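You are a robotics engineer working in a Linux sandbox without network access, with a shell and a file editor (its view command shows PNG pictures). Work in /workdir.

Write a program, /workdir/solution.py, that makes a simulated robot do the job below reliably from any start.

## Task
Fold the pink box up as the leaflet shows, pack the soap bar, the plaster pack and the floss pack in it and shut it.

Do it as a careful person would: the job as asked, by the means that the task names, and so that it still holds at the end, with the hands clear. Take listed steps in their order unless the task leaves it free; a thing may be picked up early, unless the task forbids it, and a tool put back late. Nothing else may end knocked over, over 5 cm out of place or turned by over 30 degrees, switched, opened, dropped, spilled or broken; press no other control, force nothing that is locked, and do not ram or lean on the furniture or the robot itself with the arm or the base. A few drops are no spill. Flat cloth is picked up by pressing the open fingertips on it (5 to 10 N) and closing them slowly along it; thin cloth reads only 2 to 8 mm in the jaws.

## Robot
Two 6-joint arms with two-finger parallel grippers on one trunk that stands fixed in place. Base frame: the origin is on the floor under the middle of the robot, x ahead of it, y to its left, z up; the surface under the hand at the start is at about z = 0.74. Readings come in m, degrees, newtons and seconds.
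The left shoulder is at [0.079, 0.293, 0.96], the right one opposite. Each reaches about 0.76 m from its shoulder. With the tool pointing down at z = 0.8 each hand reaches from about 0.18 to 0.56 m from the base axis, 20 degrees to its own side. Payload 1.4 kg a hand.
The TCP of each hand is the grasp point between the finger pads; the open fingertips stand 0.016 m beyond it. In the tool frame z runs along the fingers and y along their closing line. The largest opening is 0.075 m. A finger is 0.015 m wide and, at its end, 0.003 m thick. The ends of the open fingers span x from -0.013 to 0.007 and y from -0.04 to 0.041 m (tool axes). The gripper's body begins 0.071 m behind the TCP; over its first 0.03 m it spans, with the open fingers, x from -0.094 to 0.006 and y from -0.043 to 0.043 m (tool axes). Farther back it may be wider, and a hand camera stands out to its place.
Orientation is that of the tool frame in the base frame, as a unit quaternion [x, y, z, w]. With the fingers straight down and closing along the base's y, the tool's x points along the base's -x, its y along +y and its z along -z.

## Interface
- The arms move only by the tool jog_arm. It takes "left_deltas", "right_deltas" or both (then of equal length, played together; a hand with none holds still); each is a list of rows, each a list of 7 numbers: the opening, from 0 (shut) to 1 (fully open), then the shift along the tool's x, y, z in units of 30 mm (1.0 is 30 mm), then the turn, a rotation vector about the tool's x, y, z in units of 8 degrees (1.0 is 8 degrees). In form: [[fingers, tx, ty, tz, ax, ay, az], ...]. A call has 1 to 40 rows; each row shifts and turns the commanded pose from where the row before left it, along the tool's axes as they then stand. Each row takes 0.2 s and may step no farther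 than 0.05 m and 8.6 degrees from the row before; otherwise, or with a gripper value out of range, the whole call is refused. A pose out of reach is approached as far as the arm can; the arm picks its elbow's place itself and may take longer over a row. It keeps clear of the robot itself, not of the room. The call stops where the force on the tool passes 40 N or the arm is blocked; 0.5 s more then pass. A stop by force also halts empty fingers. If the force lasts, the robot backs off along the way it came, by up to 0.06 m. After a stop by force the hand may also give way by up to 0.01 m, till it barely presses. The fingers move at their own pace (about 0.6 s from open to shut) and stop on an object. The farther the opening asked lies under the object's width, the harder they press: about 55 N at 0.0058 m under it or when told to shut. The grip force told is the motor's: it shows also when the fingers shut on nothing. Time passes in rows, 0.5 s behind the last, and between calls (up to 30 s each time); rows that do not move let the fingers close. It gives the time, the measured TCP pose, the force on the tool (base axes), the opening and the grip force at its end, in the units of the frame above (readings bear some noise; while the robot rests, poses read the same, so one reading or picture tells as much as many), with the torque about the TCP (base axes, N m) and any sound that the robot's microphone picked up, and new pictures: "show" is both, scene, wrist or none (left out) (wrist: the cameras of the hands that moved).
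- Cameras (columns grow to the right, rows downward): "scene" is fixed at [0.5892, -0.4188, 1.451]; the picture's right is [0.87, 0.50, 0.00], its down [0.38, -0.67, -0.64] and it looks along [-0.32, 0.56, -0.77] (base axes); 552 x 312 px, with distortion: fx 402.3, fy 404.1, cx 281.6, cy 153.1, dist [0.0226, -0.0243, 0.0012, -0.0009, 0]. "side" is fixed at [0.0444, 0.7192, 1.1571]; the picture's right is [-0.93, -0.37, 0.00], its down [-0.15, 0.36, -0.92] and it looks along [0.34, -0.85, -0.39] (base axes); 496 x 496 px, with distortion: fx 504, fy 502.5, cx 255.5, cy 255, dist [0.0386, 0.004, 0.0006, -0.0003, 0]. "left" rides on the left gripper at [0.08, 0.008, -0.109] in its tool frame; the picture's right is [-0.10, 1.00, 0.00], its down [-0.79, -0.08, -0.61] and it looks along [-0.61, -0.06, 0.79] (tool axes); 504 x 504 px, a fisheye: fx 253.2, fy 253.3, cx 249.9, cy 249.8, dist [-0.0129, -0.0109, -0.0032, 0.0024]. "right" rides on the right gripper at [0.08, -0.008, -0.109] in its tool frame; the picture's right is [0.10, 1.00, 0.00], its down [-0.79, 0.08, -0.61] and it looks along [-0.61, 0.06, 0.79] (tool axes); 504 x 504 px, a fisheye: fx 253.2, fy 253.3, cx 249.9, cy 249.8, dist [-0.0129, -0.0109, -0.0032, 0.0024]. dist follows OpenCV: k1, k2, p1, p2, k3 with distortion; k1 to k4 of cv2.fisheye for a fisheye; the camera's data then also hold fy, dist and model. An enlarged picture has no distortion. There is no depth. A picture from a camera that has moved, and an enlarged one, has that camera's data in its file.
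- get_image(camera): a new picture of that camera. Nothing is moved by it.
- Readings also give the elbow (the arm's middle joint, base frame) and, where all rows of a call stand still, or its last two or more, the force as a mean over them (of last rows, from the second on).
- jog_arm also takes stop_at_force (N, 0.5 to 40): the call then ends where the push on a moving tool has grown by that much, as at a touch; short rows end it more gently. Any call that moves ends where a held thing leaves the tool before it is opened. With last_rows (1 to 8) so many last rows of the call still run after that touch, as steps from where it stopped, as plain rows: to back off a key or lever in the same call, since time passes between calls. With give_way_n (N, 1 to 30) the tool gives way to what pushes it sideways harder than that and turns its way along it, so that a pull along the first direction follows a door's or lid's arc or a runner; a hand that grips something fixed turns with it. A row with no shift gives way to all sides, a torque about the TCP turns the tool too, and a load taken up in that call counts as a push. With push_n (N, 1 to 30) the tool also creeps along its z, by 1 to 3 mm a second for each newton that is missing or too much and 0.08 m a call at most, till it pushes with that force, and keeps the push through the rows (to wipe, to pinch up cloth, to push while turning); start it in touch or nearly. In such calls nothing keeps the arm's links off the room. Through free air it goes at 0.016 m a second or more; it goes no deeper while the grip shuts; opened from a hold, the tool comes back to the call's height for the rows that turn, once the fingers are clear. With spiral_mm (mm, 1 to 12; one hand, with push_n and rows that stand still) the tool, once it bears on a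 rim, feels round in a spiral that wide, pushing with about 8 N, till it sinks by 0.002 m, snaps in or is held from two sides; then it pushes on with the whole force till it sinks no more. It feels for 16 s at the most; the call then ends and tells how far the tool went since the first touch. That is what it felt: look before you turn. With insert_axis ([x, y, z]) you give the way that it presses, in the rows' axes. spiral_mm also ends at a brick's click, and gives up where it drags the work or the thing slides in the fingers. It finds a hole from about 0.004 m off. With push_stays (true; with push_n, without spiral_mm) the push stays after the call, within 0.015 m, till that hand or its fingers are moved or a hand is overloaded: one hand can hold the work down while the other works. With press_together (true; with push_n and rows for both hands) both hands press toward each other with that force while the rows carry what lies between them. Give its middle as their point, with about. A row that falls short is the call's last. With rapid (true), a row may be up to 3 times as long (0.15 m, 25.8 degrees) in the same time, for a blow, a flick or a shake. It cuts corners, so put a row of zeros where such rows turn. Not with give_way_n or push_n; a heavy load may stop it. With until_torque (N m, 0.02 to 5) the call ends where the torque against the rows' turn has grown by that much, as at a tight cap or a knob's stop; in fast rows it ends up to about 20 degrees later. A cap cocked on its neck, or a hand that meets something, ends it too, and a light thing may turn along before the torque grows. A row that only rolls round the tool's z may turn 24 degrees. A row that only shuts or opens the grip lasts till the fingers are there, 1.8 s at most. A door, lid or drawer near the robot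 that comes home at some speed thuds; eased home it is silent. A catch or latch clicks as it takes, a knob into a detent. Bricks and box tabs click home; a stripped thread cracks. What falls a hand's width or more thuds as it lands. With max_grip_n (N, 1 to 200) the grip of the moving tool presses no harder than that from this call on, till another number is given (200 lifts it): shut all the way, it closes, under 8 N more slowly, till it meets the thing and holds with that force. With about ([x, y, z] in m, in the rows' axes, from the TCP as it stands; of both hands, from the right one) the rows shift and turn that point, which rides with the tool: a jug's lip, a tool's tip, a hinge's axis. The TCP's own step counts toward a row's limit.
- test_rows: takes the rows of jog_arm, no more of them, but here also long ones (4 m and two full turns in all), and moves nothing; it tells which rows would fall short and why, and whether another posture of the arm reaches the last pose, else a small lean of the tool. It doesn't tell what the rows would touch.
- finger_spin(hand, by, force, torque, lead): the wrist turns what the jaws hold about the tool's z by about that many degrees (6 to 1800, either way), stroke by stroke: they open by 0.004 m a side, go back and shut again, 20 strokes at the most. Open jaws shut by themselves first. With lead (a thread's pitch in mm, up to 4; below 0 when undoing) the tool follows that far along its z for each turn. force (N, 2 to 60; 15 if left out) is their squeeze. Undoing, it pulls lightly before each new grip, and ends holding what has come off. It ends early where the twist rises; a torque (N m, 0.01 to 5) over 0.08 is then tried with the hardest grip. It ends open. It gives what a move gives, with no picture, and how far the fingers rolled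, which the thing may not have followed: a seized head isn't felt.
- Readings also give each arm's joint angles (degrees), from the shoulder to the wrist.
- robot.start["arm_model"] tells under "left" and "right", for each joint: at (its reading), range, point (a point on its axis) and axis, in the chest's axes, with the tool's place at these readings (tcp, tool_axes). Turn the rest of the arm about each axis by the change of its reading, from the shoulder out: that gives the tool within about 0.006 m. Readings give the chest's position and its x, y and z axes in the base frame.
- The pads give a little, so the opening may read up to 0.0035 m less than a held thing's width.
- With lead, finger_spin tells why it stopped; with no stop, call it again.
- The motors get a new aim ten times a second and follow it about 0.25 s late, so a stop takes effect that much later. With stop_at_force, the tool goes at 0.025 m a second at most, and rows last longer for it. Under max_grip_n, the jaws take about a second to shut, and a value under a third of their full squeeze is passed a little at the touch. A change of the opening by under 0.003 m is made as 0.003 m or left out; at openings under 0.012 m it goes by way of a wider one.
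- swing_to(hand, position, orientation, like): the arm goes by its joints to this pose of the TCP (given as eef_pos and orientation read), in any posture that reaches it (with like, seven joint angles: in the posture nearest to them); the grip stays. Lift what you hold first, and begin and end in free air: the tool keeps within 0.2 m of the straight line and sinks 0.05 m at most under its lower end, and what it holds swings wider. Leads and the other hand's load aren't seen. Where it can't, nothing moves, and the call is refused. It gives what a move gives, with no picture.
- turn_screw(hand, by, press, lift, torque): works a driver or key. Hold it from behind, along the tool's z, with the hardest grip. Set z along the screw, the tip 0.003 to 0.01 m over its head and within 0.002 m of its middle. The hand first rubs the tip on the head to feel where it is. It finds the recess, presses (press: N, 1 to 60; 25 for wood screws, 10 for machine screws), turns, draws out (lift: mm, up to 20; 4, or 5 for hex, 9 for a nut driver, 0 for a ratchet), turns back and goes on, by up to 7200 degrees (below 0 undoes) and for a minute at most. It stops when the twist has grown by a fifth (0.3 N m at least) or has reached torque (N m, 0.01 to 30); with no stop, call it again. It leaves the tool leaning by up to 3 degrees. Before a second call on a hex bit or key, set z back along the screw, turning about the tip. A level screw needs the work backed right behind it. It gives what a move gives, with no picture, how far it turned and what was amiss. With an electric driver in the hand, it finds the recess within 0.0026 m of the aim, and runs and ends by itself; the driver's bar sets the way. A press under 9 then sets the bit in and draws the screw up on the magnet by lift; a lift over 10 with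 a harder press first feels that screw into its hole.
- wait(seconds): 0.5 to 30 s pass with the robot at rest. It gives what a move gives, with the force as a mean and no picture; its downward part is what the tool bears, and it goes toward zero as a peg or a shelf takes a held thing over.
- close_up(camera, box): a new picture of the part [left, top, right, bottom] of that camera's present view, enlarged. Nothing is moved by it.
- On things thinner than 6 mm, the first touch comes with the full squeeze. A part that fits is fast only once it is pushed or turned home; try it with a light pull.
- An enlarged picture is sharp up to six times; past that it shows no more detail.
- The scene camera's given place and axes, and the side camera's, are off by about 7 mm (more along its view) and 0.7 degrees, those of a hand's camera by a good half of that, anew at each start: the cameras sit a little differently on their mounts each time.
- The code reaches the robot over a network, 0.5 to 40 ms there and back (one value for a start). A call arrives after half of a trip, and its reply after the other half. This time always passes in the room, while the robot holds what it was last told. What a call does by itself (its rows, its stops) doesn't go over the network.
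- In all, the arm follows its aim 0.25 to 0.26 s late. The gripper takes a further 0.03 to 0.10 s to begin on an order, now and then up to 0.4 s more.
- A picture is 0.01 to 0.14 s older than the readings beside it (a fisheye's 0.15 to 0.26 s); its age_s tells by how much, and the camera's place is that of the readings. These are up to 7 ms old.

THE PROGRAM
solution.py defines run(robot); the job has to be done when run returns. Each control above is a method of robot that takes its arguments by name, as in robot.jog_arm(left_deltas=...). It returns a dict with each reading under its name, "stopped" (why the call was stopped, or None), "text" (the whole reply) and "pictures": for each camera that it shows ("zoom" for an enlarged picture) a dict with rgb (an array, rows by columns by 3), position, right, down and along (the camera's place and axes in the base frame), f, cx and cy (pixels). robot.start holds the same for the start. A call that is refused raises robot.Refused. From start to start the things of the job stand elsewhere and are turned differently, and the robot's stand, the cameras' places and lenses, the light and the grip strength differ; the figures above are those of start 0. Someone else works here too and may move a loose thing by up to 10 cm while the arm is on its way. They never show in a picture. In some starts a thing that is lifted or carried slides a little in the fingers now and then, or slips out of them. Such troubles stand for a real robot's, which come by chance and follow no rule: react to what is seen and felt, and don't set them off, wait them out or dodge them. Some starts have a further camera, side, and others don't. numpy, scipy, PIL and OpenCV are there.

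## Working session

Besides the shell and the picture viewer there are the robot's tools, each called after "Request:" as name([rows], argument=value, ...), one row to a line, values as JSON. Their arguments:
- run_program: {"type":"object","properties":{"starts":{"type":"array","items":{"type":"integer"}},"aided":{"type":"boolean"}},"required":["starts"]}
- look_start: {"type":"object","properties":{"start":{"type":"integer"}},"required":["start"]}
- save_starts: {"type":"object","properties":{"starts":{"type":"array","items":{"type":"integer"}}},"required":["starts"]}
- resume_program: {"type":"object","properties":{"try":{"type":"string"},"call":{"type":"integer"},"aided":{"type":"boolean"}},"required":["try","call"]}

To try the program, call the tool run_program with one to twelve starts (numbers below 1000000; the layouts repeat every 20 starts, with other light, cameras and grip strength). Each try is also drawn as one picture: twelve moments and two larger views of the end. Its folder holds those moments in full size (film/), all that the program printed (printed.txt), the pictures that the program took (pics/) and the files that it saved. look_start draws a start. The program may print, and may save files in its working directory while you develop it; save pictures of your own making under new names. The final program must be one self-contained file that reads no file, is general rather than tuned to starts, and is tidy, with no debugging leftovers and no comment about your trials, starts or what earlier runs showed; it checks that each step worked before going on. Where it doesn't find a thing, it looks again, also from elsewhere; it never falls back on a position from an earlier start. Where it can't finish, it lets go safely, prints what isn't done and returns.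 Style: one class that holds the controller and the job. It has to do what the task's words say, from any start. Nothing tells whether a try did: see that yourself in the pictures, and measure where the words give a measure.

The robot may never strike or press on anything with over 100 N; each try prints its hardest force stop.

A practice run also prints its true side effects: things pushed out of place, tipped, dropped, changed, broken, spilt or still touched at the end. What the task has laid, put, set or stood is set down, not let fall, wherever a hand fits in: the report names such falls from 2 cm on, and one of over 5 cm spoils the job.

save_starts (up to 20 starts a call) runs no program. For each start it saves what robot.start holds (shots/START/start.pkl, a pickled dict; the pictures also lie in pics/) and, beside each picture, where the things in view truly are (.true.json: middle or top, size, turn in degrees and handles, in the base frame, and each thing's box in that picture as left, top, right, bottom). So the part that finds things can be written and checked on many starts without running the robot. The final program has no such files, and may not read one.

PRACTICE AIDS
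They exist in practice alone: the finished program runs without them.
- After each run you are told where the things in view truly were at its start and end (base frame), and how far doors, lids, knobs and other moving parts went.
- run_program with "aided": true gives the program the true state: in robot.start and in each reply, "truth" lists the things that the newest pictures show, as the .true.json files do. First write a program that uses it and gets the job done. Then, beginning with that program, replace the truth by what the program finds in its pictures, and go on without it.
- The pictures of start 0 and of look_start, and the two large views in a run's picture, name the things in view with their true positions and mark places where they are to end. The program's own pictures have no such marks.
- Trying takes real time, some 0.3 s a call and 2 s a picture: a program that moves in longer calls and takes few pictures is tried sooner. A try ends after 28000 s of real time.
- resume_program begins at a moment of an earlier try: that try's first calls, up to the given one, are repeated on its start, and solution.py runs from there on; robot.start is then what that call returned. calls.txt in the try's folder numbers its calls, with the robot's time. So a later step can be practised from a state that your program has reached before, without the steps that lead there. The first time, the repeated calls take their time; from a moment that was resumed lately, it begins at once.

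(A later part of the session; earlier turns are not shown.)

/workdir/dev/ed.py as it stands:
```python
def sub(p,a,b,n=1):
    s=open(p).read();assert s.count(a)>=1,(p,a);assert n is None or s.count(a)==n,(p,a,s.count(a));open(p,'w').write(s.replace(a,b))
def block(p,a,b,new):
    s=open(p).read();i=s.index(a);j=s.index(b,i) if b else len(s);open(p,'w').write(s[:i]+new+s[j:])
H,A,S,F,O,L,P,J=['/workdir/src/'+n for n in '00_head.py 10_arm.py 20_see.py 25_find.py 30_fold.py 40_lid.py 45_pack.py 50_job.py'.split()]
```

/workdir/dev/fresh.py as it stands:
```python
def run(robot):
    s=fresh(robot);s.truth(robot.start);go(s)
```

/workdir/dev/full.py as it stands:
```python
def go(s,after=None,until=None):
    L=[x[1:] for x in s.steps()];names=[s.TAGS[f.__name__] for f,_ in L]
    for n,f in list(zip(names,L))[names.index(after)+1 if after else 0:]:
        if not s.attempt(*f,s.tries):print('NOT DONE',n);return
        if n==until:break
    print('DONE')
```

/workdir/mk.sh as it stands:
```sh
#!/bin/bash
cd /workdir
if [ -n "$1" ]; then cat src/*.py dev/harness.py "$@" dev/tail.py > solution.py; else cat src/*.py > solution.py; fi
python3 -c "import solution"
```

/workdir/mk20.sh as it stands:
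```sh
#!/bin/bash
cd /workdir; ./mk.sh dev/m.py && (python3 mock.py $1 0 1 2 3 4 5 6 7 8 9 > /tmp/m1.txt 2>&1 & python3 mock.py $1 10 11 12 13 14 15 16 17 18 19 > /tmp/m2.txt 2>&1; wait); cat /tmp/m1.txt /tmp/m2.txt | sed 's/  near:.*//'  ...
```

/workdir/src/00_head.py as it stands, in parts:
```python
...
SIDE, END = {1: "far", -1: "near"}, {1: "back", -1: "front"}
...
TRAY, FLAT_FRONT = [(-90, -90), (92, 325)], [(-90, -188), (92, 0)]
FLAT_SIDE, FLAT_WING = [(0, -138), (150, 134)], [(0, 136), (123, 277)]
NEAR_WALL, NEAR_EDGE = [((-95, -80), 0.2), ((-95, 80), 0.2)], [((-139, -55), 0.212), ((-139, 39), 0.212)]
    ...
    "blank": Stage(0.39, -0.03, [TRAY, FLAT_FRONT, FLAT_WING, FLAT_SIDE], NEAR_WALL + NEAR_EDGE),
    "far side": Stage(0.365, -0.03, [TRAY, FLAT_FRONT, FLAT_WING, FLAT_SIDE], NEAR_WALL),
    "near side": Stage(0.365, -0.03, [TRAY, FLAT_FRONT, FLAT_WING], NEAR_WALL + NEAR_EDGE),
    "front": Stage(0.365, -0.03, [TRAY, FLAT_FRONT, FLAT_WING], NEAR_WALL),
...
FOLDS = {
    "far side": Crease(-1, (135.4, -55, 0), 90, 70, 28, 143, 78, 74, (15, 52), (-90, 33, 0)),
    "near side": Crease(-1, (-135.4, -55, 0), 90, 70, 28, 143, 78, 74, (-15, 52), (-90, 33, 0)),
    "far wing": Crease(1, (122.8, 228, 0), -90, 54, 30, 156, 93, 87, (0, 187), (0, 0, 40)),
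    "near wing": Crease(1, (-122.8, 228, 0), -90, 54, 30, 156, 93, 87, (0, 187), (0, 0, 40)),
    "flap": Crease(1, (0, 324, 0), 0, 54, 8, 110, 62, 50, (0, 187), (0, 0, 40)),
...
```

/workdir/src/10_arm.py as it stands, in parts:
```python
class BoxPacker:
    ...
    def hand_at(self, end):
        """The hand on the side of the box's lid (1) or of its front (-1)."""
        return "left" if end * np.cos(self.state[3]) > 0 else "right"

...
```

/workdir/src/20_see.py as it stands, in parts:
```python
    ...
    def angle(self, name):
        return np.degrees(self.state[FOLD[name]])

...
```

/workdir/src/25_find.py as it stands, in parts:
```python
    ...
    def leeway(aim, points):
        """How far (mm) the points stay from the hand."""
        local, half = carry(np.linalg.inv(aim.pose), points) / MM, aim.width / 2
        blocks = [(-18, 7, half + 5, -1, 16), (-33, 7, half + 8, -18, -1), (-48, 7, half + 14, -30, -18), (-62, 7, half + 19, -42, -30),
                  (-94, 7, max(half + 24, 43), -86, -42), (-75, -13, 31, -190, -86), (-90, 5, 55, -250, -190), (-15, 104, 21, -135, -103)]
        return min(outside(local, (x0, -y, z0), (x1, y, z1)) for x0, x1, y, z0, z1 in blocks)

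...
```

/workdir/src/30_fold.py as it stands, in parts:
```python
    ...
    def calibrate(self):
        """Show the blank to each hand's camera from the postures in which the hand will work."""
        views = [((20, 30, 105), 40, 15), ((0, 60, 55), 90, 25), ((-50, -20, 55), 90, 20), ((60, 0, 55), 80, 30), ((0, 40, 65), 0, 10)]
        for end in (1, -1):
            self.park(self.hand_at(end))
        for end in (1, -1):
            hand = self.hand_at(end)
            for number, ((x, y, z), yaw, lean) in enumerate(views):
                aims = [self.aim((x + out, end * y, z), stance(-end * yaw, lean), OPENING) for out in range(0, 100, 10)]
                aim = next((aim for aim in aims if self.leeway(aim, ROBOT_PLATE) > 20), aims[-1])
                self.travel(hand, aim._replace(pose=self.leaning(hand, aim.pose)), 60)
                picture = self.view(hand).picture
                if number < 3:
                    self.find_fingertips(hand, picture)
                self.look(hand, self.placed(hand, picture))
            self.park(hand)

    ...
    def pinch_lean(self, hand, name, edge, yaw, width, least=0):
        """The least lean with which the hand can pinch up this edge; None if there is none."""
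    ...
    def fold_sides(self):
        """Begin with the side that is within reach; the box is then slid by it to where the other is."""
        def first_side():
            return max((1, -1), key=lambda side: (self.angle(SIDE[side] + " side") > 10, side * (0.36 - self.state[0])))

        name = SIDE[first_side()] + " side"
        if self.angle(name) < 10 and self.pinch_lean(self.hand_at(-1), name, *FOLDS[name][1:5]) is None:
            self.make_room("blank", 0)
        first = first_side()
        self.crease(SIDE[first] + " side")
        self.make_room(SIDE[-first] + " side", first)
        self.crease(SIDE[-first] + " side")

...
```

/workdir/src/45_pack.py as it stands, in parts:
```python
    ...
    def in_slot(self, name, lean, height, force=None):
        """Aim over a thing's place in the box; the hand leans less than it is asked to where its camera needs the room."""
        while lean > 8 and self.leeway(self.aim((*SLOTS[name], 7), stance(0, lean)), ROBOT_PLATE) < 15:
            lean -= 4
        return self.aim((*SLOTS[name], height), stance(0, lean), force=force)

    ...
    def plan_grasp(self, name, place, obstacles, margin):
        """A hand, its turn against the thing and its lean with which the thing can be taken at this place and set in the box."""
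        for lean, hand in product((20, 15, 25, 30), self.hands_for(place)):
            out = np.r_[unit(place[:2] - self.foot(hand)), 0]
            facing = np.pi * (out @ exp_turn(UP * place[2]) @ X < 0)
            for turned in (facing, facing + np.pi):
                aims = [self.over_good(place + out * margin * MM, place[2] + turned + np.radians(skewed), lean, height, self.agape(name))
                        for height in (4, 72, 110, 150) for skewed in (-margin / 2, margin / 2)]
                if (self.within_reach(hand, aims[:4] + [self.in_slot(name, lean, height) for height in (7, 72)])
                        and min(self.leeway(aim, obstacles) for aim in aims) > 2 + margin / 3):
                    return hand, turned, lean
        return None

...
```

```bash
cd /workdir && python3 - <<'E'
exec(open('dev/ed.py').read())
sub(O,'''        name = SIDE[first_side()] + " side"
        if self.angle(name) < 10 and self.pinch_lean(self.hand_at(-1), name, *FOLDS[name][1:5]) is None:
''','''        name = SIDE[first_side()] + " side"
        fold = FOLDS[name]
        if self.angle(name) < 10 and not self.pinch_lean(self.hand_at(-1), name, fold.edge + 15 * X, fold.yaw, fold.width, fold.lean):
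''')
sub(F,'(-15, 104, 21, -135, -103)]','(-15, 110, 27, -141, -97)]')
sub(P,'ROBOT_PLATE) < 15','ROBOT_PLATE) < 9')
sub(O,'ROBOT_PLATE) > 20','ROBOT_PLATE) > 14')
sub(P,'for height in (4, 72, 110, 150) for','for height in (4, 72, 38, 100, 125, 150) for')
E
time ./mk20.sh - | sed 's/shift to \[[^]]*\]//g; s/drag [a-z]* [a-z]* to \[[^]]*\]//g; s/  */ /g'
```

```text
0 D so(506 173 87) S 1(355 -30 4) S 1(335 -90 4) S 1(360 -75 -4) S 1(345 -25 0) mock time 607
1 D fl(504 -157 -81) S 1(355 45 176) S 1(340 90 174) S 1(340 60 188) S 1(335 40 180) mock time 619
2 D fl(505 -121 -79) S 1(365 -30 0) S 1(345 -90 2) S 1(370 -90 -2) S 1(345 -40 0) mock time 613
3 D pl(494 -45 -83) D fl(495 -157 -116) S 1(350 -30 2) S 1(335 -90 4) S 1(360 -60 -4) S 1(340 -40 0) mock time 620
4 D [ (440 -30 0) S -1(395 -30 0) S 1(395 -90 0) S 1(405 -90 -6) S 1(395 -40 0) D pl(556 -30 -110) D fl(571 -140 -108) D so(592 144 -66) drag soap bar to 
5 S 1(365 -30 0) S 1(360 -90 0) S 1(380 -90 0) S 1(360 -40 0) mock time 596
6 D fl(499 -120 -66) S 1(355 -45 6) S 1(345 -120 2) S 1(365 -75 -2) S 1(340 -40 0) mock time 619
7 D fl(491 -178 -124) S 1(350 0 4) S 1(340 -30 2) S 1(335 -75 6) S 1(350 -60 -6) S 1(340 -40 0) mock time 629
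8 D fl(576 -118 55) S -1(365 -30 0) S 1(360 -90 0) S 1(380 -90 0) S 1(360 -40 0) D pl(544 36 -73) D so(555 198 -83) mock tim
9 S -1(365 -30 0) S 1(360 -90 0) S 1(380 -90 0) S 1(360 -40 0) D fl(562 -34 -113) D pl(551 64 -76) D so(572 194 -78) mock tim
10 S 1(365 -30 0) S 1(360 -90 0) S 1(380 -90 0) S 1(360 -40 0) D so(504 44 -102) mock time 617
11 D [ (440 -30 0) S -1(395 -30 0) S 1(395 -90 0) S 1(405 -90 -6) S 1(395 -40 0) D pl(571 -80 -110) D so(575 125 -75) mock time 634
12 S 1(355 -30 4) D pl(501 58 -95) S 1(345 -90 6) S 1(370 -75 -2) S 1(340 -40 0) mock time 610
13 S -1(395 -30 0) S 1(395 -90 0) S 1(405 -90 -6) S 1(395 -40 0) D so(545 48 -81) D fl(588 -109 -119) D pl(644 194 -18) moc
14 S 1(355 -30 0) S 1(350 -75 0) S 1(345 -75 -8) S 1(340 -40 0) mock time 595
15 S -1(395 -30 0) S 1(395 -90 0) S 1(405 -90 -6) S 1(395 -40 0) D pl(580 -111 -117) D so(574 101 -72) mock time 625
16 D fl(505 -211 -110) S 1(365 -30 0) S 1(360 -90 0) S 1(380 -90 0) S 1(360 -40 0) D so(507 71 -108) mock time 620
17 D fl(491 -231 -68) S 1(365 -15 4) S 1(340 -75 2) S 1(360 -75 -4) S 1(345 -40 2) mock time 605
18 S 1(365 -30 0) S 1(360 -90 0) S 1(380 -90 0) S 1(360 -40 0) D pl(526 4 -99) mock time 607
19 S 1(355 -45 6) S 1(340 -90 2) S 1(375 -120 0) S 1(350 -40 2) mock time 606
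real	3m6.774s
user	5m45.096s
sys	0m0.236s
```

```bash
cd /workdir && python3 - <<'E'
exec(open('dev/ed.py').read())
sub(H,'''[TRAY, FLAT_FRONT, FLAT_WING, FLAT_SIDE], NEAR_WALL),
    "near side"''','''[TRAY, FLAT_FRONT, FLAT_WING, FLAT_SIDE], [((-75, -80), 0.22), ((-75, 80), 0.22)]),
    "near side"''')
E
./mk.sh dev/m.py && python3 mock.py - 13 | tr -d '\n' | cut -c1-300; echo; rm -rf src_067; cp -r src src_067; ./mk.sh dev/full.py dev/fresh.py
```

```text
start 13 S -1(375 -30 0)   shift to [375. -30.   0.] S 1(395 -30 0)   shift to [395. -30.   0.] S 1(395 -90 0)   shift to [395. -90.   0.] S 1(405 -90 -6)   shift to [405. -90.  -6.] S 1(395 -40 0)   shift to [395. -40.   0.] D so(545 48 -81)   drag soap bar to [545.  48. -81.] D fl(588 -109 -119)  
```

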